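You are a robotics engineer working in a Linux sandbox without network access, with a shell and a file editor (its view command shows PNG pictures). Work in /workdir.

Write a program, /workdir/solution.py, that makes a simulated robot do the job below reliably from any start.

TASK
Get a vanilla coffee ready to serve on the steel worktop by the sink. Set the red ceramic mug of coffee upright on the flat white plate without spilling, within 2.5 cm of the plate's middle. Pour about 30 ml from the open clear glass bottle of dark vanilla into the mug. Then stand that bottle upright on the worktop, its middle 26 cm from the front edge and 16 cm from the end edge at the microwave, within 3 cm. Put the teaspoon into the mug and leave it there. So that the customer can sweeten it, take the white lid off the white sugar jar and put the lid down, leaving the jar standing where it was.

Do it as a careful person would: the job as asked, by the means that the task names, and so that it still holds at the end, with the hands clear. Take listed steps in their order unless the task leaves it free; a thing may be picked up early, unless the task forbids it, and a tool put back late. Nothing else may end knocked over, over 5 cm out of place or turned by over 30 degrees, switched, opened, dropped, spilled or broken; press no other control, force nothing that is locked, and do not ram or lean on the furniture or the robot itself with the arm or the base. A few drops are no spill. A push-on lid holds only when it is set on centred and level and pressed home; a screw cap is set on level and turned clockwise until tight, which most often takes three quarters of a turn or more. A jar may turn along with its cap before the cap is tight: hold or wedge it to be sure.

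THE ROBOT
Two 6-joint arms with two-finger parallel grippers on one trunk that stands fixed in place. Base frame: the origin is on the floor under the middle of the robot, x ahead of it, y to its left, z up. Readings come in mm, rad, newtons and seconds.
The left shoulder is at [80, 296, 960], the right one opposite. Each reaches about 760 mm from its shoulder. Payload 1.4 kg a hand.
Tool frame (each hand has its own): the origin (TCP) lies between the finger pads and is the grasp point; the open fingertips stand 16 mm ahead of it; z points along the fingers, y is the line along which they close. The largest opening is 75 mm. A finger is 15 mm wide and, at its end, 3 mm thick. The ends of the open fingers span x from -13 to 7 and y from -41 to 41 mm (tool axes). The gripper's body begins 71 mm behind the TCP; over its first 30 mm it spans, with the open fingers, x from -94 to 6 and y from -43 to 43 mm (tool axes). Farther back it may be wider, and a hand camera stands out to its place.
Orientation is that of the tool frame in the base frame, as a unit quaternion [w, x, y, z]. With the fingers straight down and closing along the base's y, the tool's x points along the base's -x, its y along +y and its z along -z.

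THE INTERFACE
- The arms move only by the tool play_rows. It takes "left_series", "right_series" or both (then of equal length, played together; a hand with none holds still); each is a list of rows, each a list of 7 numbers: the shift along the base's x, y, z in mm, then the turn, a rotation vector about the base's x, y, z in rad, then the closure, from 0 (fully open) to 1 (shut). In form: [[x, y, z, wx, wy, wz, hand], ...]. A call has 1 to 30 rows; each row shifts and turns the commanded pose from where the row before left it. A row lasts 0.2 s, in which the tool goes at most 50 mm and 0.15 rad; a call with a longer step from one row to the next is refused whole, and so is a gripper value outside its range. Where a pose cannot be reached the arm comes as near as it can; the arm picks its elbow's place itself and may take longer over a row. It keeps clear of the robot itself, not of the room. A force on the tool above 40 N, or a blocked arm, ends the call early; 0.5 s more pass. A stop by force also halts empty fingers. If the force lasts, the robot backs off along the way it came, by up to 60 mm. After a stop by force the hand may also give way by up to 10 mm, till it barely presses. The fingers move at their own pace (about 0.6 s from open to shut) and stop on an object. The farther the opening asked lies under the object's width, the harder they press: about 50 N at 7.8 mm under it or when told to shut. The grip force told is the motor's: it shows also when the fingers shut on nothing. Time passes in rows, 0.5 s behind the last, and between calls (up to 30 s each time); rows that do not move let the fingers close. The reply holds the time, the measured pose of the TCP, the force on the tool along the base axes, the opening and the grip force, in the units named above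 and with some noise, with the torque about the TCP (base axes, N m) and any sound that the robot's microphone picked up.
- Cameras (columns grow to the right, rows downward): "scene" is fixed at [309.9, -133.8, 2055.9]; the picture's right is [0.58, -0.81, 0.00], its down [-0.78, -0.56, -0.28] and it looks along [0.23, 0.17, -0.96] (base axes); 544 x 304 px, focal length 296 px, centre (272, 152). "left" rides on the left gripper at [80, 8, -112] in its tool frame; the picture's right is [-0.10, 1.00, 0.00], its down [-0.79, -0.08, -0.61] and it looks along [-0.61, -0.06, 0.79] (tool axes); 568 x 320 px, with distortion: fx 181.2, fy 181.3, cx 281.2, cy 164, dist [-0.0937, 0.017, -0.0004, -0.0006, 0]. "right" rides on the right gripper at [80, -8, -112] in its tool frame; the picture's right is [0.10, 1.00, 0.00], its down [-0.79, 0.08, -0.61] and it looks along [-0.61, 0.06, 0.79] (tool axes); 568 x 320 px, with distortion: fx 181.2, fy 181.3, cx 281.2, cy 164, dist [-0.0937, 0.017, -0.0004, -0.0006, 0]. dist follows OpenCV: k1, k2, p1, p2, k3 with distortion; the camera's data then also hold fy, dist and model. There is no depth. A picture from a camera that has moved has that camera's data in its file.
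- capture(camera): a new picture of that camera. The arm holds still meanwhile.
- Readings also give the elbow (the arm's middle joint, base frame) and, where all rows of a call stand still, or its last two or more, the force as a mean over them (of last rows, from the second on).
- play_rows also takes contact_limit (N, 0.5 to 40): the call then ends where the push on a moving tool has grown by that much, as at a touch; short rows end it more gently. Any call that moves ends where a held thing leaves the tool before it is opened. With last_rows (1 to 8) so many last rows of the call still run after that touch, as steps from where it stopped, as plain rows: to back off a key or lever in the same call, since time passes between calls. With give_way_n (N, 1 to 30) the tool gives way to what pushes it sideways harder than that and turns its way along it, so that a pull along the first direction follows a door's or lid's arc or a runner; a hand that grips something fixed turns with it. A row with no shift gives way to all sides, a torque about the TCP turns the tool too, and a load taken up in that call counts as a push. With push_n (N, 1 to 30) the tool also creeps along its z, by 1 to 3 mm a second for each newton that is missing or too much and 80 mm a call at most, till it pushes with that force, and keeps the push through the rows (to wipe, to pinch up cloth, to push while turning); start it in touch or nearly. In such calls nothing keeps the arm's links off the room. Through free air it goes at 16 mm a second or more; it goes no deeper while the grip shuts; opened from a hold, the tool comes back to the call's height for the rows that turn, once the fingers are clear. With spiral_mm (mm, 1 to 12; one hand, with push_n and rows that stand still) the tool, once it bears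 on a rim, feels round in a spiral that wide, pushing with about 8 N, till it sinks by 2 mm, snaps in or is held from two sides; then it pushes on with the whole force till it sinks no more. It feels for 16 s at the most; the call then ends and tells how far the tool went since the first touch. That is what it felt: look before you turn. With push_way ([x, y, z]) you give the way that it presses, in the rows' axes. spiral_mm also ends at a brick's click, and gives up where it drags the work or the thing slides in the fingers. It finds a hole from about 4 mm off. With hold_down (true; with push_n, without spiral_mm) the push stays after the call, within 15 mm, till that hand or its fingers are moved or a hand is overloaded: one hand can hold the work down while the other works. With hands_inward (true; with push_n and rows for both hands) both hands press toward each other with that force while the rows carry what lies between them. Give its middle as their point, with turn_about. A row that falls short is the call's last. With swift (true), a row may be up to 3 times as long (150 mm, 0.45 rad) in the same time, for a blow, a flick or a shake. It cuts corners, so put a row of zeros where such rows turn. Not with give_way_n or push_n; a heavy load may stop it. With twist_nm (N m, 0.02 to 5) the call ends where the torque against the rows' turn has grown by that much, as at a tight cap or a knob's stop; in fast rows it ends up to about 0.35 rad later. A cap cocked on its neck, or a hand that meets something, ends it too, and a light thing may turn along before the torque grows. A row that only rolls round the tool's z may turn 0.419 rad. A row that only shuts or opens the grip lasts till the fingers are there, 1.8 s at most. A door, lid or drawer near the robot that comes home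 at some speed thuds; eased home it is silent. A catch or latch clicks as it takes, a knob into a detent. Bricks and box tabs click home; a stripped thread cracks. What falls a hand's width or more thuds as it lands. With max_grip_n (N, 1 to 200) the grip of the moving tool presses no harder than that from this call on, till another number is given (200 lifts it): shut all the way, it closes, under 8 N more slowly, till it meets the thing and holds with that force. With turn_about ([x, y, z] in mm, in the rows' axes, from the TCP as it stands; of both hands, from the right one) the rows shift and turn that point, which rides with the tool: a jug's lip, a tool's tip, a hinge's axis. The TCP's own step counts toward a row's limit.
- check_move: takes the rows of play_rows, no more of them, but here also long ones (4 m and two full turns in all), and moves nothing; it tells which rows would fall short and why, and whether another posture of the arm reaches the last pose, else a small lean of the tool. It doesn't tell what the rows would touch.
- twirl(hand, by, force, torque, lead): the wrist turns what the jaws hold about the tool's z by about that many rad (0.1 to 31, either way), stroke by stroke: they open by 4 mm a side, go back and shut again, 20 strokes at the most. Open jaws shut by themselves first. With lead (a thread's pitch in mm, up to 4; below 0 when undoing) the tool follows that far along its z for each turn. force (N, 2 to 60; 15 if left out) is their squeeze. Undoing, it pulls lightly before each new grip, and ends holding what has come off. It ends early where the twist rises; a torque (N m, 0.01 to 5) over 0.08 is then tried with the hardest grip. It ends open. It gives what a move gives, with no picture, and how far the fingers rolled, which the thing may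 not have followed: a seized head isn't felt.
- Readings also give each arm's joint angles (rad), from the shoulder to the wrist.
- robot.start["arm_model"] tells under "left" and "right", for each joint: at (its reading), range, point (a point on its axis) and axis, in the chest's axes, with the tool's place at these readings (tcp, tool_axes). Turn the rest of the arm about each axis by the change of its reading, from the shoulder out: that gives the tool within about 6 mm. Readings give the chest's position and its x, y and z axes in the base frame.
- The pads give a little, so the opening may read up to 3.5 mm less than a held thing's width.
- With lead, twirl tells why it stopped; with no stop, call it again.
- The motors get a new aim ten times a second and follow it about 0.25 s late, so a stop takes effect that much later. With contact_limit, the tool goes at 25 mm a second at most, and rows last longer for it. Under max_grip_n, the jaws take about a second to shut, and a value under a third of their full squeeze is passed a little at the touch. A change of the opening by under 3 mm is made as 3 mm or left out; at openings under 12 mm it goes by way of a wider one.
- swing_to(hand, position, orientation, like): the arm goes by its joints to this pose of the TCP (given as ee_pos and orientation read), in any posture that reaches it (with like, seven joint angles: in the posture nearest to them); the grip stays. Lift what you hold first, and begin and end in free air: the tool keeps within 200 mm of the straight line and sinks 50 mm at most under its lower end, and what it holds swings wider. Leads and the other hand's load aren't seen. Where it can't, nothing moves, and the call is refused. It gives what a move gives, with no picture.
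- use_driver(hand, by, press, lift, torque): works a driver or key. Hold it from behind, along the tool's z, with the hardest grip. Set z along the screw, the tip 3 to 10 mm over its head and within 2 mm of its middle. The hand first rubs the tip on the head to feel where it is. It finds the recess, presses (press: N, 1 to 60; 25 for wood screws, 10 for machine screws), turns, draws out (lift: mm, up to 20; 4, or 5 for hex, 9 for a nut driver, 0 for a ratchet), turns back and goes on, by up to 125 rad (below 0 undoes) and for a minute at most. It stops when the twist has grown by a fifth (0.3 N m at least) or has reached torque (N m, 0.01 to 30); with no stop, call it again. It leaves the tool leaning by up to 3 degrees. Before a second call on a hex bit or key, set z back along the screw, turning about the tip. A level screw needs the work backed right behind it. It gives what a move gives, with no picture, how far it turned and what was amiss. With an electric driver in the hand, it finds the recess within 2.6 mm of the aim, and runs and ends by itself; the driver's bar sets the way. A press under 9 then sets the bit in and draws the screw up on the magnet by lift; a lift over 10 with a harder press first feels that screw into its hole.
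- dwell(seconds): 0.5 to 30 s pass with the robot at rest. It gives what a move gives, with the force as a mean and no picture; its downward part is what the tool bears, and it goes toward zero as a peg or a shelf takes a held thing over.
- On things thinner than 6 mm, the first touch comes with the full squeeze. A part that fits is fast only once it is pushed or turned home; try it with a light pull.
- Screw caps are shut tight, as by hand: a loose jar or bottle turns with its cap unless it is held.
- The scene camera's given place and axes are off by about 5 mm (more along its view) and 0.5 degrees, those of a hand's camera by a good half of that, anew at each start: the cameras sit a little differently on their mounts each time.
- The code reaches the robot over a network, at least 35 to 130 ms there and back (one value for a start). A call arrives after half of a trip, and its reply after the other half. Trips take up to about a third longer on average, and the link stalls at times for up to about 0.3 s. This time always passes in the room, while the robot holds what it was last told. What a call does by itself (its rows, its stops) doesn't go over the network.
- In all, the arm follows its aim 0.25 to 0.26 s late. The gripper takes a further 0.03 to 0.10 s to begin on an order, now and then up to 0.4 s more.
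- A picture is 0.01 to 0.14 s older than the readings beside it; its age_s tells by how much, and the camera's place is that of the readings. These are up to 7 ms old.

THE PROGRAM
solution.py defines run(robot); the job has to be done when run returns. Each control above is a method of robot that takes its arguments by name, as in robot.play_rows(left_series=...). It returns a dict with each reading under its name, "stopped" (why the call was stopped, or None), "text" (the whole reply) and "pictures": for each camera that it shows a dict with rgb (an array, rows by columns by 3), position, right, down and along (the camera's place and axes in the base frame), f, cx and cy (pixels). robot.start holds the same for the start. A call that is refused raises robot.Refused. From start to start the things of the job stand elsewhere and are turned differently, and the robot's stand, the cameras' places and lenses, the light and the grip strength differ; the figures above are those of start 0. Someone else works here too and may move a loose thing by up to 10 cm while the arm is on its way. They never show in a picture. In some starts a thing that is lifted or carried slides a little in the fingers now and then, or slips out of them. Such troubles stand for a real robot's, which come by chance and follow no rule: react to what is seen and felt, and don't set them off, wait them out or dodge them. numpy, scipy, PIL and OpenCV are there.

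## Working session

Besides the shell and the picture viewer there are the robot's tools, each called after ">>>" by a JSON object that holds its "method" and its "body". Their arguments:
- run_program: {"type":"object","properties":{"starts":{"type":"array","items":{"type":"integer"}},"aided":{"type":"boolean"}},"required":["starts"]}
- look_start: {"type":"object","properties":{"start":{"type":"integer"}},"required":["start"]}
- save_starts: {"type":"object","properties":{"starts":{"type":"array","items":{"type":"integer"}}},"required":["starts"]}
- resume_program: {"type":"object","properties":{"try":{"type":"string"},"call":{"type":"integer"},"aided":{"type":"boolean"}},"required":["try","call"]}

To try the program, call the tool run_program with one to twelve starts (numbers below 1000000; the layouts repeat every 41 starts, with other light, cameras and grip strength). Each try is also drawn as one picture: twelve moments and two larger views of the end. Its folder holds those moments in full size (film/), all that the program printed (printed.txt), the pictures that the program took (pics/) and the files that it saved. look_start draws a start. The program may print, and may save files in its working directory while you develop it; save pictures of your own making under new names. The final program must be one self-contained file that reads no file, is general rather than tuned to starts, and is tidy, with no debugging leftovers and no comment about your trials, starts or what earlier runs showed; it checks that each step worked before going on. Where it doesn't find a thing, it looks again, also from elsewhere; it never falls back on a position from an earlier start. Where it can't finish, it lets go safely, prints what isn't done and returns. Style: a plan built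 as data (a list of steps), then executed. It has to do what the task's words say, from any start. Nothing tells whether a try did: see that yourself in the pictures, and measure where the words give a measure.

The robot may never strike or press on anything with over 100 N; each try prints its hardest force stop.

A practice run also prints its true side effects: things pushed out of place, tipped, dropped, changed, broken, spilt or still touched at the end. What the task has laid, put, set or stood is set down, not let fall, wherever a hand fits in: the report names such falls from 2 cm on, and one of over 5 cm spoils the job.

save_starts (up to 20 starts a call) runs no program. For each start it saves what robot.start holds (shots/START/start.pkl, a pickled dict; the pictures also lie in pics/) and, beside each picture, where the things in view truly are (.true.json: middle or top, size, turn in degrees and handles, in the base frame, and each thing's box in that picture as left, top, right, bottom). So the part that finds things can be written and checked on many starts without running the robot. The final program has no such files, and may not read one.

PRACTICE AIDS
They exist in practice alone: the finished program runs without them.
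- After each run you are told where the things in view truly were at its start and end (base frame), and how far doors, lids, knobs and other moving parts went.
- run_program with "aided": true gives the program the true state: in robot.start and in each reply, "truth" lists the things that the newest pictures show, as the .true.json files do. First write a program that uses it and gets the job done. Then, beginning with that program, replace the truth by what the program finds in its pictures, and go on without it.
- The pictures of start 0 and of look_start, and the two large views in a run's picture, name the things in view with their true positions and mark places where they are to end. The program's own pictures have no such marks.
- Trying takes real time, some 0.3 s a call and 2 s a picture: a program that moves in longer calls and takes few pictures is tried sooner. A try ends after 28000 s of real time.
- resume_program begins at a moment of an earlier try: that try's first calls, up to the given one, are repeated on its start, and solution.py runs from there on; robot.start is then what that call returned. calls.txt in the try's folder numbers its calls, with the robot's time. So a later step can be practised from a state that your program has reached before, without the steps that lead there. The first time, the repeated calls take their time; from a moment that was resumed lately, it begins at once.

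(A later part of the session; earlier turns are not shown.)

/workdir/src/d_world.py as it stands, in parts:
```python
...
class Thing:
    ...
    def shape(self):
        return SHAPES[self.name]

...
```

>>> {"method": "run_program", "body": {"starts": [227,229,231,233,237,240,241,244,245]}}

```text
start 227: the program ran to its end; ended at 388 s after 235 calls; force stops 0; side effects: none; picture: runs/023_start227/film.png
truly, at the start (base frame, mm): mug middle [512.0, -252.0, 957.0], turned 90.0 degrees; side plate middle [530.0, -58.0, 920.0], turned 90.0 degrees; vanilla bottle middle [618.0, 257.0, 987.0], turned 75.0 degrees; left back counter worktop top [612.0, -27.0, 910.0], turned -90.0 degrees; teaspoon middle [385.0, -225.0, 917.0], turned -96.0 degrees; sugar jar middle [392.0, 162.0, 978.0], turned 179.0 degrees; white sugar lid middle [392.0, 162.0, 1044.0], turned 179.0 degrees; brown vanilla cap middle [450.0, 280.0, 918.0], turned 90.0 degrees; microwave power dial middle [480.0, 497.0, 1045.0], turned to 180.0 degrees (shut 0.0, open 180.0); microwave timer dial middle [480.0, 497.0, 948.0], turned to 0.0 degrees (shut 0.0, open 300.0)
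truly, at the end (base frame, mm): mug middle [527.0, -48.0, 964.0], turned 122.0 degrees; side plate middle [530.0, -58.0, 920.0], turned 90.0 degrees; vanilla bottle middle [566.0, 190.0, 987.0], turned 84.0 degrees; left back counter worktop top [612.0, -27.0, 910.0], turned -90.0 degrees; teaspoon middle [550.0, -49.0, 986.0], turned -153.0 degrees; sugar jar middle [393.0, 162.0, 978.0], turned 179.0 degrees; white sugar lid middle [392.0, -196.0, 925.0], turned -159.0 degrees; microwave power dial middle [480.0, 497.0, 1045.0], turned to 180.0 degrees (shut 0.0, open 180.0); brown vanilla cap middle [450.0, 280.0, 918.0], turned 90.0 degrees; microwave timer dial middle [480.0, 497.0, 948.0], turned to 0.0 degrees (shut 0.0, open 300.0)
truly, parts that move: microwave power dial turns from 0 (shut) to 180 (open) degrees: 180 at the start, 180 to 180 on the way, 180 at the end; microwave timer dial turns from 0 (shut) to 300 (open) degrees: 0 at the start, 0 to 0 on the way, 0 at the end; washing-up liquid pump slides from 0 (shut) to 14 (open) mm: -0 at the start, -0 to -0 on the way, -0 at the end
Trouble (put the teaspoon into the mug): something has been moved
All is done.
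calls 236 real 1207 cpu 66

start 229: the program ran to its end; ended at 367 s after 209 calls; force stops 0; side effects: none; picture: runs/023_start229/film.png
truly, at the start (base frame, mm): mug middle [602.0, -226.0, 957.0], turned 90.0 degrees; side plate middle [530.0, -21.0, 920.0], turned 90.0 degrees; vanilla bottle middle [646.0, 263.0, 987.0], turned 118.0 degrees; left back counter worktop top [612.0, 73.0, 910.0], turned -90.0 degrees; teaspoon middle [360.0, -98.0, 917.0], turned -115.0 degrees; sugar jar middle [393.0, 203.0, 978.0], turned 68.0 degrees; white sugar lid middle [393.0, 203.0, 1044.0], turned 68.0 degrees; brown vanilla cap middle [450.0, 380.0, 918.0], turned 90.0 degrees; microwave power dial middle [480.0, 596.0, 1045.0], turned to 180.0 degrees (shut 0.0, open 180.0); microwave timer dial middle [480.0, 596.0, 948.0], turned to 0.0 degrees (shut 0.0, open 300.0)
truly, at the end (base frame, mm): mug middle [527.0, -14.0, 964.0], turned 130.0 degrees; side plate middle [530.0, -21.0, 920.0], turned 90.0 degrees; vanilla bottle middle [562.0, 294.0, 987.0], turned 114.0 degrees; left back counter worktop top [612.0, 73.0, 910.0], turned -90.0 degrees; teaspoon middle [550.0, -16.0, 984.0], turned -153.0 degrees; sugar jar middle [393.0, 213.0, 978.0], turned 68.0 degrees; white sugar lid middle [391.0, 303.0, 925.0], turned -157.0 degrees; brown vanilla cap middle [450.0, 380.0, 918.0], turned 90.0 degrees; microwave power dial middle [480.0, 596.0, 1045.0], turned to 180.0 degrees (shut 0.0, open 180.0); microwave timer dial middle [480.0, 596.0, 948.0], turned to 0.0 degrees (shut 0.0, open 300.0)
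truly, parts that move: microwave power dial turns from 0 (shut) to 180 (open) degrees: 180 at the start, 180 to 180 on the way, 180 at the end; microwave timer dial turns from 0 (shut) to 300 (open) degrees: 0 at the start, 0 to 0 on the way, 0 at the end; washing-up liquid pump slides from 0 (shut) to 14 (open) mm: -0 at the start, -0 to -0 on the way, -0 at the end; tap spout turns from 0 (shut) to 60 (open) degrees: 0 at the start, 0 to 0 on the way, 0 at the end
All is done.
calls 210 real 1129 cpu 53

start 231: the program ran to its end; ended at 398 s after 230 calls; force stops 0; side effects: none; picture: runs/023_start231/film.png
truly, at the start (base frame, mm): mug middle [600.0, -300.0, 957.0], turned 90.0 degrees; side plate middle [545.0, -55.0, 920.0], turned 177.0 degrees; vanilla bottle middle [541.0, 99.0, 987.0], turned -137.0 degrees; left back counter worktop top [612.0, -27.0, 910.0], turned -90.0 degrees; teaspoon middle [362.0, -230.0, 917.0], turned -168.0 degrees; sugar jar middle [379.0, 154.0, 978.0], turned 41.0 degrees; white sugar lid middle [379.0, 154.0, 1044.0], turned 41.0 degrees; brown vanilla cap middle [450.0, 280.0, 918.0], turned 90.0 degrees; microwave power dial middle [480.0, 497.0, 1045.0], turned to 180.0 degrees (shut 0.0, open 180.0); microwave timer dial middle [480.0, 497.0, 948.0], turned to 0.0 degrees (shut 0.0, open 300.0)
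truly, at the end (base frame, mm): mug middle [531.0, -57.0, 964.0], turned 135.0 degrees; side plate middle [545.0, -55.0, 920.0], turned 177.0 degrees; vanilla bottle middle [566.0, 191.0, 987.0], turned -108.0 degrees; left back counter worktop top [612.0, -27.0, 910.0], turned -90.0 degrees; teaspoon middle [555.0, -60.0, 983.0], turned -149.0 degrees; sugar jar middle [377.0, 156.0, 978.0], turned 41.0 degrees; microwave power dial middle [480.0, 497.0, 1045.0], turned to 180.0 degrees (shut 0.0, open 180.0); brown vanilla cap middle [450.0, 280.0, 918.0], turned 90.0 degrees; microwave timer dial middle [480.0, 497.0, 948.0], turned to 0.0 degrees (shut 0.0, open 300.0); white sugar lid middle [398.0, 23.0, 925.0], turned 115.0 degrees
truly, parts that move: microwave power dial turns from 0 (shut) to 180 (open) degrees: 180 at the start, 180 to 180 on the way, 180 at the end; microwave timer dial turns from 0 (shut) to 300 (open) degrees: 0 at the start, 0 to 0 on the way, 0 at the end; washing-up liquid pump slides from 0 (shut) to 14 (open) mm: -0 at the start, -0 to -0 on the way, -0 at the end
All is done.
calls 231 real 1253 cpu 63

start 233: the program ran to its end; ended at 336 s after 203 calls; force stops 0; side effects: none; picture: runs/023_start233/film.png
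truly, at the start (base frame, mm): mug middle [536.0, -250.0, 957.0], turned 90.0 degrees; side plate middle [530.0, -5.0, 920.0], turned 90.0 degrees; vanilla bottle middle [624.0, 274.0, 987.0], turned -4.0 degrees; left back counter worktop top [612.0, 23.0, 910.0], turned -90.0 degrees; teaspoon middle [393.0, -193.0, 917.0], turned 88.0 degrees; sugar jar middle [395.0, 240.0, 978.0], turned -111.0 degrees; white sugar lid middle [395.0, 240.0, 1044.0], turned -111.0 degrees; brown vanilla cap middle [450.0, 330.0, 918.0], turned 90.0 degrees; microwave power dial middle [480.0, 547.0, 1045.0], turned to 180.0 degrees (shut 0.0, open 180.0); microwave timer dial middle [480.0, 547.0, 948.0], turned to 0.0 degrees (shut 0.0, open 300.0)
truly, at the end (base frame, mm): mug middle [525.0, 2.0, 964.0], turned 120.0 degrees; side plate middle [530.0, -5.0, 920.0], turned 90.0 degrees; vanilla bottle middle [562.0, 241.0, 987.0], turned 11.0 degrees; left back counter worktop top [612.0, 23.0, 910.0], turned -90.0 degrees; teaspoon middle [553.0, 1.0, 988.0], turned -140.0 degrees; sugar jar middle [395.0, 244.0, 978.0], turned -115.0 degrees; brown vanilla cap middle [450.0, 330.0, 918.0], turned 90.0 degrees; microwave power dial middle [480.0, 547.0, 1045.0], turned to 180.0 degrees (shut 0.0, open 180.0); white sugar lid middle [475.0, 164.0, 925.0], turned -9.0 degrees; microwave timer dial middle [480.0, 547.0, 948.0], turned to 0.0 degrees (shut 0.0, open 300.0)
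truly, parts that move: microwave power dial turns from 0 (shut) to 180 (open) degrees: 180 at the start, 180 to 180 on the way, 180 at the end; microwave timer dial turns from 0 (shut) to 300 (open) degrees: 0 at the start, 0 to 0 on the way, 0 at the end; washing-up liquid pump slides from 0 (shut) to 14 (open) mm: -0 at the start, -0 to -0 on the way, -0 at the end
All is done.
calls 204 real 1030 cpu 51

start 237: the program ran to its end; ended at 479 s after 257 calls; force stops 0; side effects: none; picture: runs/023_start237/film.png
truly, at the start (base frame, mm): mug middle [629.0, -344.0, 957.0], turned 90.0 degrees; side plate middle [616.0, -124.0, 920.0], turned -102.0 degrees; vanilla bottle middle [728.0, 119.0, 987.0], turned 81.0 degrees; left back counter worktop top [662.0, -27.0, 910.0], turned -90.0 degrees; teaspoon middle [425.0, -225.0, 917.0], turned 43.0 degrees; sugar jar middle [436.0, 1.0, 978.0], turned -80.0 degrees; brown vanilla cap middle [500.0, 280.0, 918.0], turned 90.0 degrees; microwave timer dial middle [530.0, 497.0, 948.0], turned to 0.0 degrees (shut 0.0, open 300.0); white sugar lid middle [436.0, 1.0, 1044.0], turned -80.0 degrees; microwave power dial middle [530.0, 497.0, 1045.0], turned to 180.0 degrees (shut 0.0, open 180.0)
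truly, at the end (base frame, mm): mug middle [627.0, -111.0, 964.0], turned 114.0 degrees; side plate middle [616.0, -124.0, 920.0], turned -102.0 degrees; vanilla bottle middle [606.0, 185.0, 987.0], turned 134.0 degrees; left back counter worktop top [662.0, -27.0, 910.0], turned -90.0 degrees; teaspoon middle [652.0, -125.0, 985.0], turned -162.0 degrees; sugar jar middle [437.0, 1.0, 978.0], turned -81.0 degrees; white sugar lid middle [433.0, 138.0, 925.0], turned -20.0 degrees; brown vanilla cap middle [500.0, 280.0, 918.0], turned 90.0 degrees; microwave power dial middle [530.0, 497.0, 1045.0], turned to 180.0 degrees (shut 0.0, open 180.0); microwave timer dial middle [530.0, 497.0, 948.0], turned to 0.0 degrees (shut 0.0, open 300.0)
truly, parts that move: microwave timer dial turns from 0 (shut) to 300 (open) degrees: 0 at the start, 0 to 0 on the way, 0 at the end; microwave power dial turns from 0 (shut) to 180 (open) degrees: 180 at the start, 180 to 180 on the way, 180 at the end; washing-up liquid pump slides from 0 (shut) to 14 (open) mm: -0 at the start, -0 to -0 on the way, -0 at the end; tap spout turns from 0 (shut) to 60 (open) degrees: 0 at the start, 0 to 0 on the way, 0 at the end; back counter cupboard door turns from 0 (shut) to 94 (open) degrees: 0 at the start, 0 to 0 on the way, 0 at the end
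All is done.
calls 258 real 1427 cpu 84

start 240: the program ran to its end; ended at 391 s after 231 calls; force stops 0; side effects: none; picture: runs/023_start240/film.png
truly, at the start (base frame, mm): mug middle [645.0, -270.0, 957.0], turned 90.0 degrees; side plate middle [530.0, -62.0, 920.0], turned 90.0 degrees; vanilla bottle middle [708.0, 183.0, 987.0], turned -28.0 degrees; left back counter worktop top [612.0, 73.0, 910.0], turned -90.0 degrees; teaspoon middle [363.0, -223.0, 917.0], turned 21.0 degrees; sugar jar middle [508.0, 168.0, 978.0], turned -145.0 degrees; brown vanilla cap middle [450.0, 380.0, 918.0], turned 90.0 degrees; white sugar lid middle [508.0, 168.0, 1044.0], turned -145.0 degrees; microwave power dial middle [480.0, 596.0, 1045.0], turned to 180.0 degrees (shut 0.0, open 180.0); microwave timer dial middle [480.0, 596.0, 948.0], turned to 0.0 degrees (shut 0.0, open 300.0)
truly, at the end (base frame, mm): mug middle [531.0, -49.0, 964.0], turned 124.0 degrees; side plate middle [530.0, -62.0, 920.0], turned 90.0 degrees; vanilla bottle middle [566.0, 288.0, 987.0], turned 1.0 degrees; left back counter worktop top [612.0, 73.0, 910.0], turned -90.0 degrees; teaspoon middle [552.0, -52.0, 984.0], turned -149.0 degrees; sugar jar middle [509.0, 171.0, 978.0], turned -146.0 degrees; white sugar lid middle [393.0, 238.0, 925.0], turned -18.0 degrees; brown vanilla cap middle [450.0, 380.0, 918.0], turned 90.0 degrees; microwave power dial middle [480.0, 596.0, 1045.0], turned to 180.0 degrees (shut 0.0, open 180.0); microwave timer dial middle [480.0, 596.0, 948.0], turned to 0.0 degrees (shut 0.0, open 300.0)
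truly, parts that move: microwave power dial turns from 0 (shut) to 180 (open) degrees: 180 at the start, 180 to 180 on the way, 180 at the end; microwave timer dial turns from 0 (shut) to 300 (open) degrees: 0 at the start, 0 to 0 on the way, 0 at the end; tap spout turns from 0 (shut) to 60 (open) degrees: 0 at the start, 0 to 0 on the way, 0 at the end; washing-up liquid pump slides from 0 (shut) to 14 (open) mm: -0 at the start, -0 to -0 on the way, -0 at the end; tap lever turns from 0 (shut) to 40 (open) degrees: -0 at the start, -0 to -0 on the way, -0 at the end
All is done.
calls 232 real 1191 cpu 62

start 241: the program ran to its end; ended at 327 s after 194 calls; force stops 0; side effects: none; picture: runs/023_start241/film.png
truly, at the start (base frame, mm): mug middle [548.0, -308.0, 957.0], turned 90.0 degrees; side plate middle [526.0, -78.0, 920.0], turned -72.0 degrees; vanilla bottle middle [647.0, 142.0, 987.0], turned 165.0 degrees; left back counter worktop top [612.0, -27.0, 910.0], turned -90.0 degrees; teaspoon middle [337.0, -147.0, 917.0], turned -77.0 degrees; sugar jar middle [389.0, 105.0, 978.0], turned -22.0 degrees; brown vanilla cap middle [450.0, 280.0, 918.0], turned 90.0 degrees; white sugar lid middle [389.0, 105.0, 1044.0], turned -22.0 degrees; microwave power dial middle [480.0, 497.0, 1045.0], turned to 180.0 degrees (shut 0.0, open 180.0); microwave timer dial middle [480.0, 497.0, 948.0], turned to 0.0 degrees (shut 0.0, open 300.0)
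truly, at the end (base frame, mm): mug middle [521.0, -73.0, 964.0], turned 121.0 degrees; side plate middle [526.0, -78.0, 920.0], turned -72.0 degrees; vanilla bottle middle [563.0, 188.0, 987.0], turned 165.0 degrees; left back counter worktop top [612.0, -27.0, 910.0], turned -90.0 degrees; teaspoon middle [547.0, -82.0, 985.0], turned -149.0 degrees; sugar jar middle [389.0, 106.0, 978.0], turned -20.0 degrees; microwave power dial middle [480.0, 497.0, 1045.0], turned to 180.0 degrees (shut 0.0, open 180.0); brown vanilla cap middle [450.0, 280.0, 918.0], turned 90.0 degrees; microwave timer dial middle [480.0, 497.0, 948.0], turned to 0.0 degrees (shut 0.0, open 300.0); white sugar lid middle [362.0, -10.0, 925.0], turned -57.0 degrees
truly, parts that move: microwave power dial turns from 0 (shut) to 180 (open) degrees: 180 at the start, 180 to 180 on the way, 180 at the end; microwave timer dial turns from 0 (shut) to 300 (open) degrees: 0 at the start, 0 to 0 on the way, 0 at the end; washing-up liquid pump slides from 0 (shut) to 14 (open) mm: -0 at the start, -0 to -0 on the way, -0 at the end; tap spout turns from 0 (shut) to 60 (open) degrees: 0 at the start, 0 to 0 on the way, 0 at the end
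All is done.
calls 195 real 1024 cpu 54

start 244: the program ran to its end; ended at 310 s after 191 calls; force stops 0; side effects: none; picture: runs/023_start244/film.png
truly, at the start (base frame, mm): mug middle [526.0, -313.0, 957.0], turned 90.0 degrees; side plate middle [580.0, -83.0, 920.0], turned 90.0 degrees; vanilla bottle middle [630.0, 169.0, 987.0], turned -44.0 degrees; left back counter worktop top [662.0, 23.0, 910.0], turned -90.0 degrees; teaspoon middle [437.0, -156.0, 917.0], turned -96.0 degrees; sugar jar middle [395.0, 166.0, 978.0], turned 128.0 degrees; brown vanilla cap middle [500.0, 330.0, 918.0], turned 90.0 degrees; white sugar lid middle [395.0, 166.0, 1044.0], turned 128.0 degrees; microwave timer dial middle [530.0, 547.0, 948.0], turned to 0.0 degrees (shut 0.0, open 300.0)
truly, at the end (base frame, mm): mug middle [578.0, -78.0, 964.0], turned 55.0 degrees; side plate middle [580.0, -83.0, 920.0], turned 90.0 degrees; vanilla bottle middle [606.0, 233.0, 987.0], turned -18.0 degrees; left back counter worktop top [662.0, 23.0, 910.0], turned -90.0 degrees; teaspoon middle [585.0, -90.0, 985.0], turned -168.0 degrees; sugar jar middle [396.0, 171.0, 978.0], turned 135.0 degrees; brown vanilla cap middle [500.0, 330.0, 918.0], turned 90.0 degrees; microwave power dial middle [530.0, 547.0, 1045.0], turned to 180.0 degrees (shut 0.0, open 180.0); white sugar lid middle [430.0, 34.0, 925.0], turned -162.0 degrees; microwave timer dial middle [530.0, 547.0, 948.0], turned to 0.0 degrees (shut 0.0, open 300.0)
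truly, parts that move: microwave timer dial turns from 0 (shut) to 300 (open) degrees: 0 at the start, 0 to 0 on the way, 0 at the end; microwave power dial turns from 0 (shut) to 180 (open) degrees: 180 at the start, 180 to 180 on the way, 180 at the end; washing-up liquid pump slides from 0 (shut) to 14 (open) mm: -0 at the start, -0 to -0 on the way, -0 at the end; tap spout turns from 0 (shut) to 60 (open) degrees: 0 at the start, 0 to 0 on the way, 0 at the end; back counter cupboard door turns from 0 (shut) to 94 (open) degrees: 0 at the start, 0 to 0 on the way, 0 at the end
All is done.
calls 192 real 1040 cpu 47

start 245: the program ran to its end; ended at 300 s after 192 calls; force stops 0; side effects: none; picture: runs/023_start245/film.png
truly, at the start (base frame, mm): mug middle [633.0, -239.0, 957.0], turned 90.0 degrees; side plate middle [618.0, -40.0, 920.0], turned 90.0 degrees; vanilla bottle middle [638.0, 240.0, 987.0], turned 119.0 degrees; left back counter worktop top [612.0, 23.0, 910.0], turned -90.0 degrees; teaspoon middle [353.0, -160.0, 917.0], turned -174.0 degrees; sugar jar middle [400.0, 176.0, 978.0], turned -86.0 degrees; white sugar lid middle [400.0, 176.0, 1044.0], turned -86.0 degrees; brown vanilla cap middle [450.0, 330.0, 918.0], turned 90.0 degrees; microwave power dial middle [480.0, 547.0, 1045.0], turned to 180.0 degrees (shut 0.0, open 180.0); microwave timer dial middle [480.0, 547.0, 948.0], turned to 0.0 degrees (shut 0.0, open 300.0)
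truly, at the end (base frame, mm): mug middle [616.0, -28.0, 964.0], turned 115.0 degrees; side plate middle [618.0, -40.0, 920.0], turned 90.0 degrees; vanilla bottle middle [563.0, 230.0, 987.0], turned 74.0 degrees; left back counter worktop top [612.0, 23.0, 910.0], turned -90.0 degrees; teaspoon middle [637.0, -32.0, 985.0], turned -151.0 degrees; sugar jar middle [398.0, 177.0, 978.0], turned -89.0 degrees; brown vanilla cap middle [450.0, 330.0, 918.0], turned 90.0 degrees; microwave power dial middle [480.0, 547.0, 1045.0], turned to 180.0 degrees (shut 0.0, open 180.0); microwave timer dial middle [480.0, 547.0, 948.0], turned to 0.0 degrees (shut 0.0, open 300.0); white sugar lid middle [383.0, 10.0, 925.0], turned -60.0 degrees
truly, parts that move: microwave power dial turns from 0 (shut) to 180 (open) degrees: 180 at the start, 180 to 180 on the way, 180 at the end; microwave timer dial turns from 0 (shut) to 300 (open) degrees: 0 at the start, 0 to 0 on the way, 0 at the end; washing-up liquid pump slides from 0 (shut) to 14 (open) mm: -0 at the start, -0 to -0 on the way, -0 at the end; tap spout turns from 0 (shut) to 60 (open) degrees: 0 at the start, 0 to 0 on the way, 0 at the end
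All is done.
calls 193 real 957 cpu 53
```

```bash
cd /workdir && cat t21.py && cat t35.py && python t21.py 022_start212 022_start216 022_start218 022_start219 022_start220 022_start221 022_start225 022_start226 023_start227 023_start229 023_start231 023_start233 023_start237 023_start240 023_start241 023_start244 023_start245 2>&1 | tail -60
```

```text
"""pour log: python t21.py RUN..."""
from pv import *
for run in sys.argv[1:]:
    L=rl2(run);out=[];ts=[]
    for i,(n,kw,o,t) in enumerate(L):
        if n=='capture' and 'dose' in t.get('stack',[]): out.append((i,round(float(t.get("tilt",0)),1),round(float(t["poured"]),1)));ts.append(o.get('time'))
    print(run,out,'final %.1f'%L[-1][3]['poured'],ts[:1],ts[-1:])
"""bottle crops, rectified, all hand views: python t35.py RUN maxdist"""
from pv import *
def crops(L,maxd,most=6):
    c={0:[],1:[]}
    for i,(n,kw,o,t) in enumerate(L):
        if n=='capture' and kw['camera']!='scene':
            th=t.get('things',{})
            if 'bottle' not in th:
                if i<16: th=L[16][3]['things']
                else: continue
            p=np.array(o['pictures'][kw['camera']]['position']);b=origin(th['bottle'][0]);d=norm(p-b-[0,0,30])
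            if d<maxd: c[int(t['poured']>10)].append((d+(p[2]-TOP),i))
    rows=[]
    for k in (0,1):
        ims=[]
        for d,i in sorted(c[k]):
            if i<16: L[i][3].update({q:L[16][3][q] for q in('things','errors','corner')})
            w,v=state(L,i);th=w.things['bottle'];st=w.sight(th,v)
            if st is None: continue
            P=shift(*st)@th.pose;eye=origin(inv(P)@v.pose);a=bearing(*eye[:2])
            u,h=np.meshgrid(np.arange(-32,32,.33),np.arange(90,-8,-.33));f=np.sqrt(np.maximum(23.5**2-u**2,0))
            pts=placed(inv(v.pose)@P@turn(2,a),columns(f,u,h))
            im=sampled(v.rgb,*v.project(pts));im=np.clip(255*(im/np.percentile(im,99))**.7,0,255).astype(np.uint8).copy()
            for z in range(0,90,10): cv2.line(im,(0,int((90-z)/.33)),(14,int((90-z)/.33)),(0,255,0))
            cv2.putText(im,'%d %s el%.0f'%(i,'after %.0f'%L[-1][3]['poured'] if k else '',bearing(norm(eye[:2]),eye[2]-20)),(2,12),0,.45,(255,255,0));ims.append(im)
            if len(ims)==most: break
        ims+=[np.zeros((297,194,3),np.uint8)]*(most-len(ims))
        rows.append(np.hstack(ims))
    return np.hstack(rows)
if __name__=='__main__':
    cv2.imwrite('v/a.png',np.vstack([crops(rl2(r),float(sys.argv[1]),int(sys.argv[2])) for r in sys.argv[3:]])[...,::-1])
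022_start212 [(77, 0.0, 0.0), (79, 76.0, 0.0), (82, 79.0, 0.0), (85, 82.0, 0.0), (88, 85.0, 0.0), (91, 88.0, 0.0), (94, 91.0, 0.0), (96, 91.0, 0.0), (98, 91.0, 2.2), (101, 94.0, 2.2), (104, 94.0, 2.2), (111, 96.2, 14.8)] final 26.8 [None] [None]
022_start216 [(74, 0.0, 0.0), (76, 76.0, 0.0), (79, 79.0, 0.0), (82, 82.0, 0.0), (85, 85.0, 0.0), (88, 88.0, 0.0), (91, 91.0, 0.0), (94, 94.0, 0.0), (96, 94.0, 0.0), (101, 96.2, 9.2), (106, 96.9, 22.5)] final 30.9 [None] [None]
022_start218 [(76, 0.0, 0.0), (78, 76.0, 0.0), (81, 79.0, 0.0), (84, 82.0, 0.0), (87, 85.0, 0.0), (90, 88.0, 0.0), (93, 91.0, 0.0), (96, 94.0, 0.0), (98, 94.0, 0.0), (103, 96.2, 7.9), (108, 98.2, 16.5)] final 28.3 [None] [None]
022_start219 [(73, 0.0, 0.0), (75, 76.0, 0.0), (78, 79.0, 0.0), (81, 82.0, 0.0), (84, 85.0, 0.0), (87, 88.0, 0.0), (90, 91.0, 0.0), (93, 94.0, 0.0), (95, 94.0, 0.0), (100, 96.2, 13.2), (105, 96.8, 24.7)] final 31.2 [None] [None]
022_start220 [(113, 0.0, 0.0), (115, 76.0, 0.0), (118, 79.0, 0.0), (121, 82.0, 0.0), (124, 85.0, 0.0), (127, 88.0, 0.0), (130, 91.0, 0.0), (133, 94.0, 0.0), (135, 94.0, 0.0), (140, 96.2, 13.2), (145, 97.2, 21.5), (150, 98.1, 21.5), (157, 98.6, 25.4)] final 26.9 [None] [None]
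022_start221 [(76, 0.0, 0.0), (78, 76.0, 0.0), (81, 79.0, 0.0), (84, 82.0, 0.0), (87, 85.0, 0.0), (90, 88.0, 0.0), (93, 91.0, 0.0), (96, 91.0, 0.0), (103, 93.2, 9.0), (110, 94.1, 21.6)] final 30.9 [None] [None]
022_start225 [(79, 0.0, 0.0), (81, 76.0, 0.0), (84, 79.0, 0.0), (87, 82.0, 0.0), (90, 85.0, 0.0), (93, 88.0, 0.0), (96, 91.0, 0.0), (99, 94.0, 0.0), (101, 94.0, 0.0), (103, 94.0, 1.8), (106, 97.0, 1.8), (108, 97.0, 1.8), (113, 99.2, 15.0)] final 28.5 [None] [None]
022_start226 [(73, 0.0, 0.0), (75, 76.0, 0.0), (78, 79.0, 0.0), (81, 82.0, 0.0), (84, 85.0, 0.0), (87, 88.0, 0.0), (90, 91.0, 0.0), (92, 91.0, 0.0), (94, 91.0, 2.9), (98, 94.0, 2.9), (100, 94.0, 2.9), (105, 96.1, 15.4)] final 28.1 [None] [None]
023_start227 [(80, 0.0, 0.0), (82, 76.0, 0.0), (85, 79.0, 0.0), (88, 82.0, 0.0), (91, 85.0, 0.0), (94, 88.0, 0.0), (97, 91.0, 0.0), (99, 91.0, 0.0), (105, 93.2, 3.9), (112, 95.5, 12.6), (119, 96.2, 22.6)] final 29.6 [None] [None]
023_start229 [(71, 0.0, 0.0), (73, 76.0, 0.0), (76, 79.0, 0.0), (79, 82.0, 0.0), (82, 85.0, 0.0), (85, 88.0, 0.0), (88, 91.0, 0.0), (91, 91.0, 0.0), (94, 91.0, 1.4), (97, 94.0, 1.4), (100, 94.0, 1.4), (107, 96.2, 14.3)] final 27.9 [None] [None]
023_start231 [(79, 0.0, 0.0), (81, 76.0, 0.0), (84, 79.0, 0.0), (87, 82.0, 0.0), (90, 85.0, 0.0), (93, 88.0, 0.0), (96, 91.0, 0.0), (99, 91.0, 0.0), (106, 93.2, 5.4), (113, 95.5, 12.9), (120, 96.0, 25.5)] final 32.4 [None] [None]
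023_start233 [(74, 0.0, 0.0), (76, 76.0, 0.0), (79, 79.0, 0.0), (82, 82.0, 0.0), (85, 85.0, 0.0), (88, 88.0, 0.0), (91, 91.0, 0.0), (94, 94.0, 0.0), (96, 94.0, 0.0), (101, 96.2, 10.0), (106, 97.0, 22.1)] final 29.3 [None] [None]
023_start237 [(96, 0.0, 0.0), (98, 76.0, 0.0), (101, 79.0, 0.0), (104, 82.0, 0.0), (107, 85.0, 0.0), (110, 88.0, 0.0), (113, 91.0, 0.0), (115, 91.0, 0.0), (120, 93.2, 6.8), (125, 95.1, 16.9)] final 29.6 [None] [None]
023_start240 [(75, 0.0, 0.0), (77, 76.0, 0.0), (80, 79.0, 0.0), (83, 82.0, 0.0), (86, 85.0, 0.0), (89, 88.0, 0.0), (92, 91.0, 0.0), (95, 94.0, 0.0), (97, 94.0, 0.0), (102, 96.2, 9.3), (107, 96.9, 22.7)] final 28.8 [None] [None]
023_start241 [(80, 0.0, 0.0), (82, 76.0, 0.0), (85, 79.0, 0.0), (88, 82.0, 0.0), (91, 85.0, 0.0), (94, 88.0, 0.0), (97, 91.0, 0.0), (99, 91.0, 0.0), (104, 93.2, 3.6), (109, 95.2, 16.4)] final 27.6 [None] [None]
023_start244 [(74, 0.0, 0.0), (76, 76.0, 0.0), (79, 79.0, 0.0), (82, 82.0, 0.0), (85, 85.0, 0.0), (88, 88.0, 0.0), (91, 91.0, 0.0), (93, 91.0, 0.0), (98, 93.2, 5.0), (103, 95.0, 17.4)] final 32.9 [None] [None]
023_start245 [(72, 0.0, 0.0), (74, 76.0, 0.0), (77, 79.0, 0.0), (80, 82.0, 0.0), (83, 85.0, 0.0), (86, 88.0, 0.0), (89, 91.0, 0.0), (91, 91.0, 0.0), (93, 91.0, 2.1), (96, 94.0, 2.1), (98, 94.0, 2.1), (103, 96.1, 15.4)] final 27.7 [None] [None]
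```

```bash
cd /workdir && python t35.py 330 2 023_start227 023_start229 023_start231 023_start233 && cp v/a.png v/b1.png && python t35.py 330 2 023_start237 023_start240 023_start241 023_start244 023_start245 && cp v/a.png v/b2.png && python -c "
import cv2,numpy as np
a=cv2.imread('v/b1.png');b=cv2.imread('v/b2.png')
a=np.vstack([a,np.zeros((b.shape[0]-a.shape[0],a.shape[1],3),np.uint8)])
cv2.imwrite('v/a.png',np.hstack([a,b]));print(a.shape,b.shape)"
```

```text
(1485, 776, 3) (1485, 776, 3)
```

View /workdir/v/a.png

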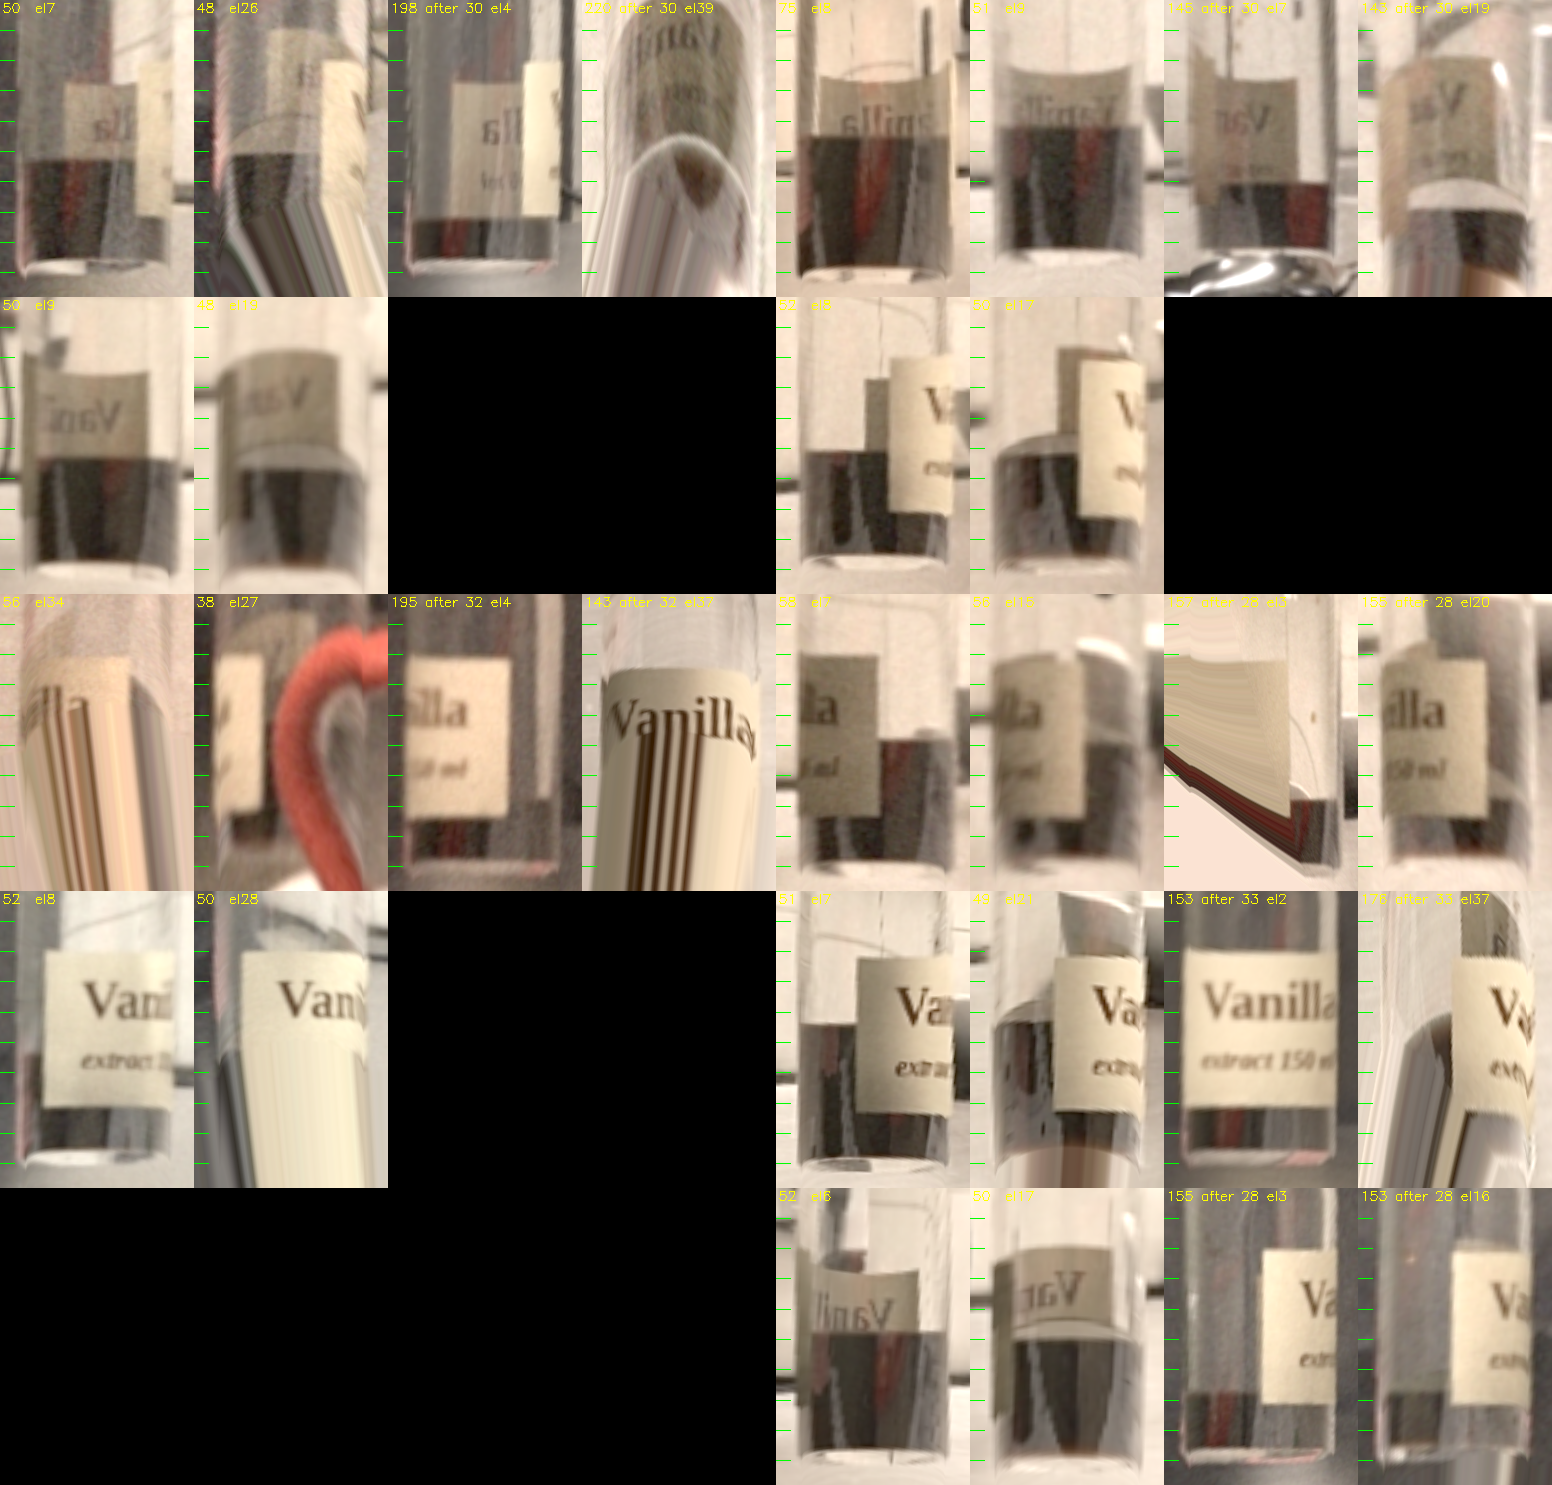

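View /workdir/runs/023_start237/film.png

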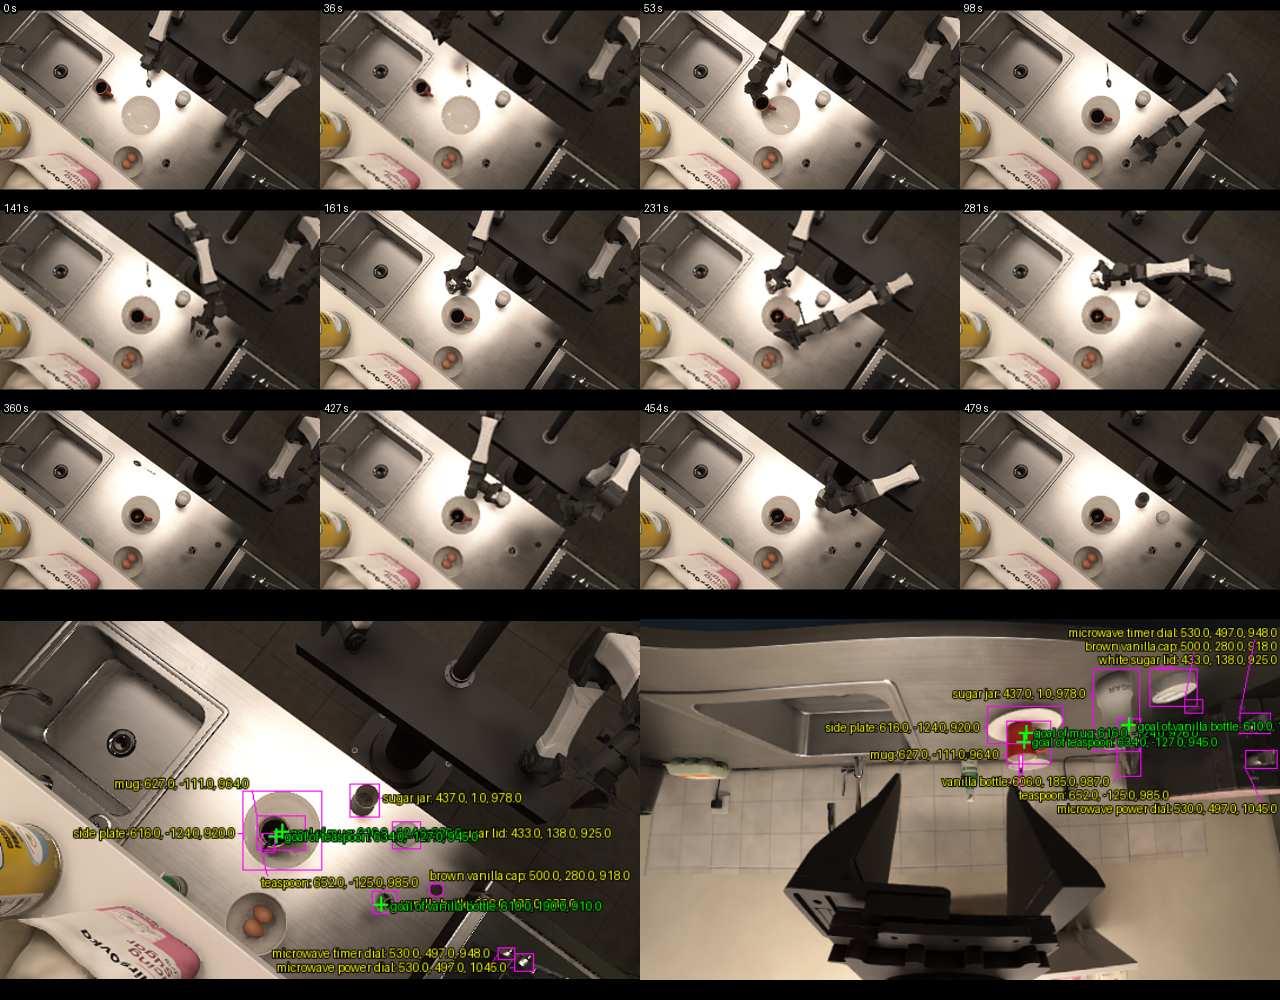

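```bash
cd /workdir && cat off.py offall.sh t41.py ed.py && nproc && awk 'length>110{print FILENAME": "FNR": "length}' src/[a-y]*.py
```

```text
"""offline planner test with a kinematic fake"""
from dv import *
import dv,pickle,io,contextlib
class Fake:
    class Refused(Exception): pass
    def __init__(s,lay):
        s.start=pickle.load(open(f'shots/{lay}/start.pkl','rb'));s.n=0;s.rows=0;s.notes=[]
    def play_rows(s,**kw):
        (k,rows),=kw.items();side=k.split('_')[0];a=s.job.arms[side];rows=np.array(rows);s.n+=1;s.rows+=len(rows)
        assert len(rows)<=30 and norm(rows[:,:3],axis=1).max()<=50 and norm(rows[:,3:6],axis=1).max()<=.15,(len(rows),norm(rows[:,:3],axis=1).max(),norm(rows[:,3:6],axis=1).max())
        q=sys._getframe(1).f_locals['commands'][-1]-a.lead-a.give(a.target)
        f=sys._getframe(1);st=[]
        while f: st.append(f.f_code.co_name);L=f.f_locals if f.f_code.co_name=='touch_down' else None;f=f.f_back;q=a.read if L and 'depth' in L else q
        if 'open_jar' in st and 'bear' in st and a.pull>8: q=a.read+[0,-3,0,0,0,0]
        sg=SIDES[side];ang=np.radians([-sg*q[0],q[1],0,q[2],q[3],90+sg*q[4],-sg*q[5]])
        op=a.gap if a.gap>0 else (np.mean(a.grasp.width) if a.grasp else 0)
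        return {side+'_joint angles':ang,side+'_opening':op,'stopped':None,'text':''}
def sim(lay,seed=0,jit=8):
    rng=np.random.default_rng(seed*100+lay);T=layout(lay);r=Fake(lay);j=Job(r);r.job=j;w=j.world
    c=np.array(T['brown vanilla cap']['centre'][:2])+[-150,70];w.corner=c
    for n in('plate','mug','jar','bottle','spoon','cap'):
        t=T[NAMES[n]];w.put(n,shift(*(truepos(t,n)+rng.uniform(-jit,jit,2)*(n!='cap')*(seed>0)),TOP)@turn(2,t['yaw'] if n in('mug','spoon') else 0),True)
    w.put('soap',shift(*(c+[550,-600]),TOP),True);w.put('bowl',shift(*(c+[500,-380]),TOP),True)
    tag=''
    if seed>=100:
        for _ in range(int(seed//100)):
            n=rng.choice(['plate','mug','jar','bottle','spoon']);t=w.things[n]
            for k in range(500):
                an=rng.uniform(0,360);p=shift(*(rng.uniform(50,100)*np.array([cos(an),sin(an)])))@t.pose
                own=placed(p,np.vstack([t.shape.posts(),HANDLE_POSTS]) if n=='mug' else t.shape.posts())
                oth=np.vstack([placed(x.pose,x.shape.posts()) for x in w.things.values() if x is not t]+([placed(w.things['mug'].pose,HANDLE_POSTS)] if n!='mug' else [])+([[(*(c+BOTTLE_GOAL),0,25)]] if n!='bottle' else []))
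                if ball_gaps(own*(1,1,0,1),oth*(1,1,0,1))>15 and w.on_worktop(own[:,0],own[:,1],own[:,3]).all() and min(norm(origin(p)[:2]-(80,s*296)) for s in(-1,1))<(680 if n=='plate' else 750):
                    t.pose=p;tag+=f'[{n}{origin(p)[:2].round()}]';break
    for a in j.arms.values():
        a.offsets=rng.normal(size=6)*[.6,.7,.9,2,2.5,3]*(seed>0);a.follow(mirrored(a.side,HOME))
    def look(*a):
        for t in w.things.values(): t.seen=True
        return False
    w.held_wall=lambda a:0;dv.slide_between=lambda a,b:0;w.look=look;w.regauge=lambda a:None;w.latest=lambda c:None;w.take=lambda c:None;w.close_up=lambda t,v:t.pose
    d=[50.]
    def cd(v,m): d[0]-=2;return np.full(20,d[0])
    dv.coffee_depths=cd
    out=[];pk=j.close_on
    def close_on(name,ch):
        if ch.arm: out.append(f"{name[:3]}{ch.arm.side[0].upper()}{np.degrees(np.arcsin(-ch.grasp.tool[2,2])):.0f}:{ch.merit:.0f}")
        return pk(name,ch)
    j.close_on=close_on
    t=time.time()
    try:
        for st in PLAN[1:]:
            if not st.is_done(j): st.do(j);j.review()
            assert st.is_done(j),st.words
    except Trouble as e: out.append('FAIL '+st.words[:12]+': '+str(e))
    return j,f"{lay:2d} "+tag+' '.join(out)+f" | {r.n} {r.rows} {time.time()-t:.0f}s"
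def main():
    seed=int(sys.argv[1])
    for lay in map(int,sys.argv[2:]): print(sim(lay,seed)[1],flush=True)
def top(w,extra=(),side=False,size=1.0):
    """top view (x up, y left) of things and ball sets"""
    im=np.full((int(700*size),int(1000*size),3),255,np.uint8)
    def P(x,y): return (int((550-y)*size),int((850-x)*size))
    for p in posts_of(w,None): cv2.circle(im,P(p[0],p[1]),int(p[3]*size),(0,0,0),2 if p[2]>TOP+50 else 1)
    cv2.line(im,P(w.corner[0],w.corner[1]),P(w.corner[0],-500),(0,0,0));cv2.line(im,P(w.corner[0],w.corner[1]),P(900,w.corner[1]),(0,0,0))
    for B,c in extra:
        for b in B.reshape(-1,4): cv2.circle(im,P(b[0],b[1]),int(b[3]*size),c,1)
    return im
def staged(lay,seed=0,upto='mug'):
    rng=np.random.default_rng(seed*100+lay);T=layout(lay);r=Fake(lay);j=Job(r);r.job=j;w=j.world
    c=np.array(T['brown vanilla cap']['centre'][:2])+[-150,70];w.corner=c
    for n in('plate','mug','jar','bottle','spoon','cap'):
        t=T[NAMES[n]];w.put(n,shift(*truepos(t,n),TOP)@turn(2,t['yaw'] if n in('mug','spoon') else 0),True)
    w.put('soap',shift(*(c+[550,-600]),TOP),True);w.put('bowl',shift(*(c+[500,-380]),TOP),True)
    for a in j.arms.values(): a.follow(mirrored(a.side,HOME))
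    if upto: w.put('mug',shift(*origin(w.things['plate'].pose)[:2],TOP+9)@turn(2,120),True)
    return j,w,*j.arms.values()
def why(sp,poses):
    q,room=solve_joints(sp.arm.side,poses,sp.arm.offsets)
    if room.min()<.3:
        i=room.argmin();d=np.minimum(q[i]-LOWEST,HIGHEST-q[i]);return f'j{d.argmin()+1}' if d.min()<.3 else 'far%.0f'%-room.min()
    B=arm_balls(sp.arm.side,q,sp.opening,sp.load).reshape(-1,4);P=B.T[:3];g={}
    for n,b in zip('sink tap beyond trolley micro wall stand mast'.split(),sp.boxes[1:]): g[n]=(box_gap(P,b)-B[:,3]).min()
    for p in sp.posts: g['p%d'%(p[2]-TOP)]=min(g.get('p%d'%(p[2]-TOP),1e3),(post_gap(P,p)-B[:,3]).min())
    g['arm']=ball_gaps(B,sp.others);k=min(g,key=g.get);return f'{k}:{g[k]:.0f}'
if __name__=='__main__': main()
export OMP_NUM_THREADS=1 OPENBLAS_NUM_THREADS=1
python off.py $1 $(seq 0 20) > /tmp/o1.txt 2>&1 &
python off.py $1 $(seq 21 40) > /tmp/o2.txt 2>&1; wait; cat /tmp/o1.txt /tmp/o2.txt
from off import *
j,s=sim(int(sys.argv[1]),int(sys.argv[2]));print(s);w=j.world;name=sys.argv[3]
print({k:origin(t.pose).round() for k,t in w.things.items()},w.corner)
from collections import Counter
for a in j.arms.values():
    print(a.side,a.offsets)
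    for g in GRASPS[name]:
        sp=Space(w,a,g.opening,skip=name);P=w.things[name].pose
        m=reach(w,name,P,a,g)
        c=Counter(why(sp,P@S@g.way()) for S in (SPINS if g.all_round else SPINS[:1]))
        print('  p%.0f h%.0f'%(np.degrees(np.arcsin(-g.tool[2,2])),g.tool[2,3]),'%.0f'%m.max(),[k for k in c if not k.startswith('j') and not (k.startswith('far') and int(k[3:])>25)][:9])
def sub(path,*pairs):
    s=open('/workdir/'+path).read()
    for a,b in zip(pairs[::2],pairs[1::2]):
        assert s.count(a)==1,(path,a,s.count(a))
        s=s.replace(a,b)
    open('/workdir/'+path,'w').write(s)
def between(path,a,b,new):
    s=open('/workdir/'+path).read();assert s.count(a)==1,(a,s.count(a));i=s.index(a);j=s.index(b,i+1) if b else len(s)
    open('/workdir/'+path,'w').write(s[:i]+new+s[j:])
2
src/b_arm.py: 111: 112
src/c_see.py: 185: 111
src/c_see.py: 290: 112
src/c_see.py: 383: 111
src/d_world.py: 144: 111
src/e_plan.py: 274: 118
src/e_plan.py: 354: 118
src/e_plan.py: 383: 111
src/e_plan.py: 440: 112
src/f_job.py: 182: 111
```

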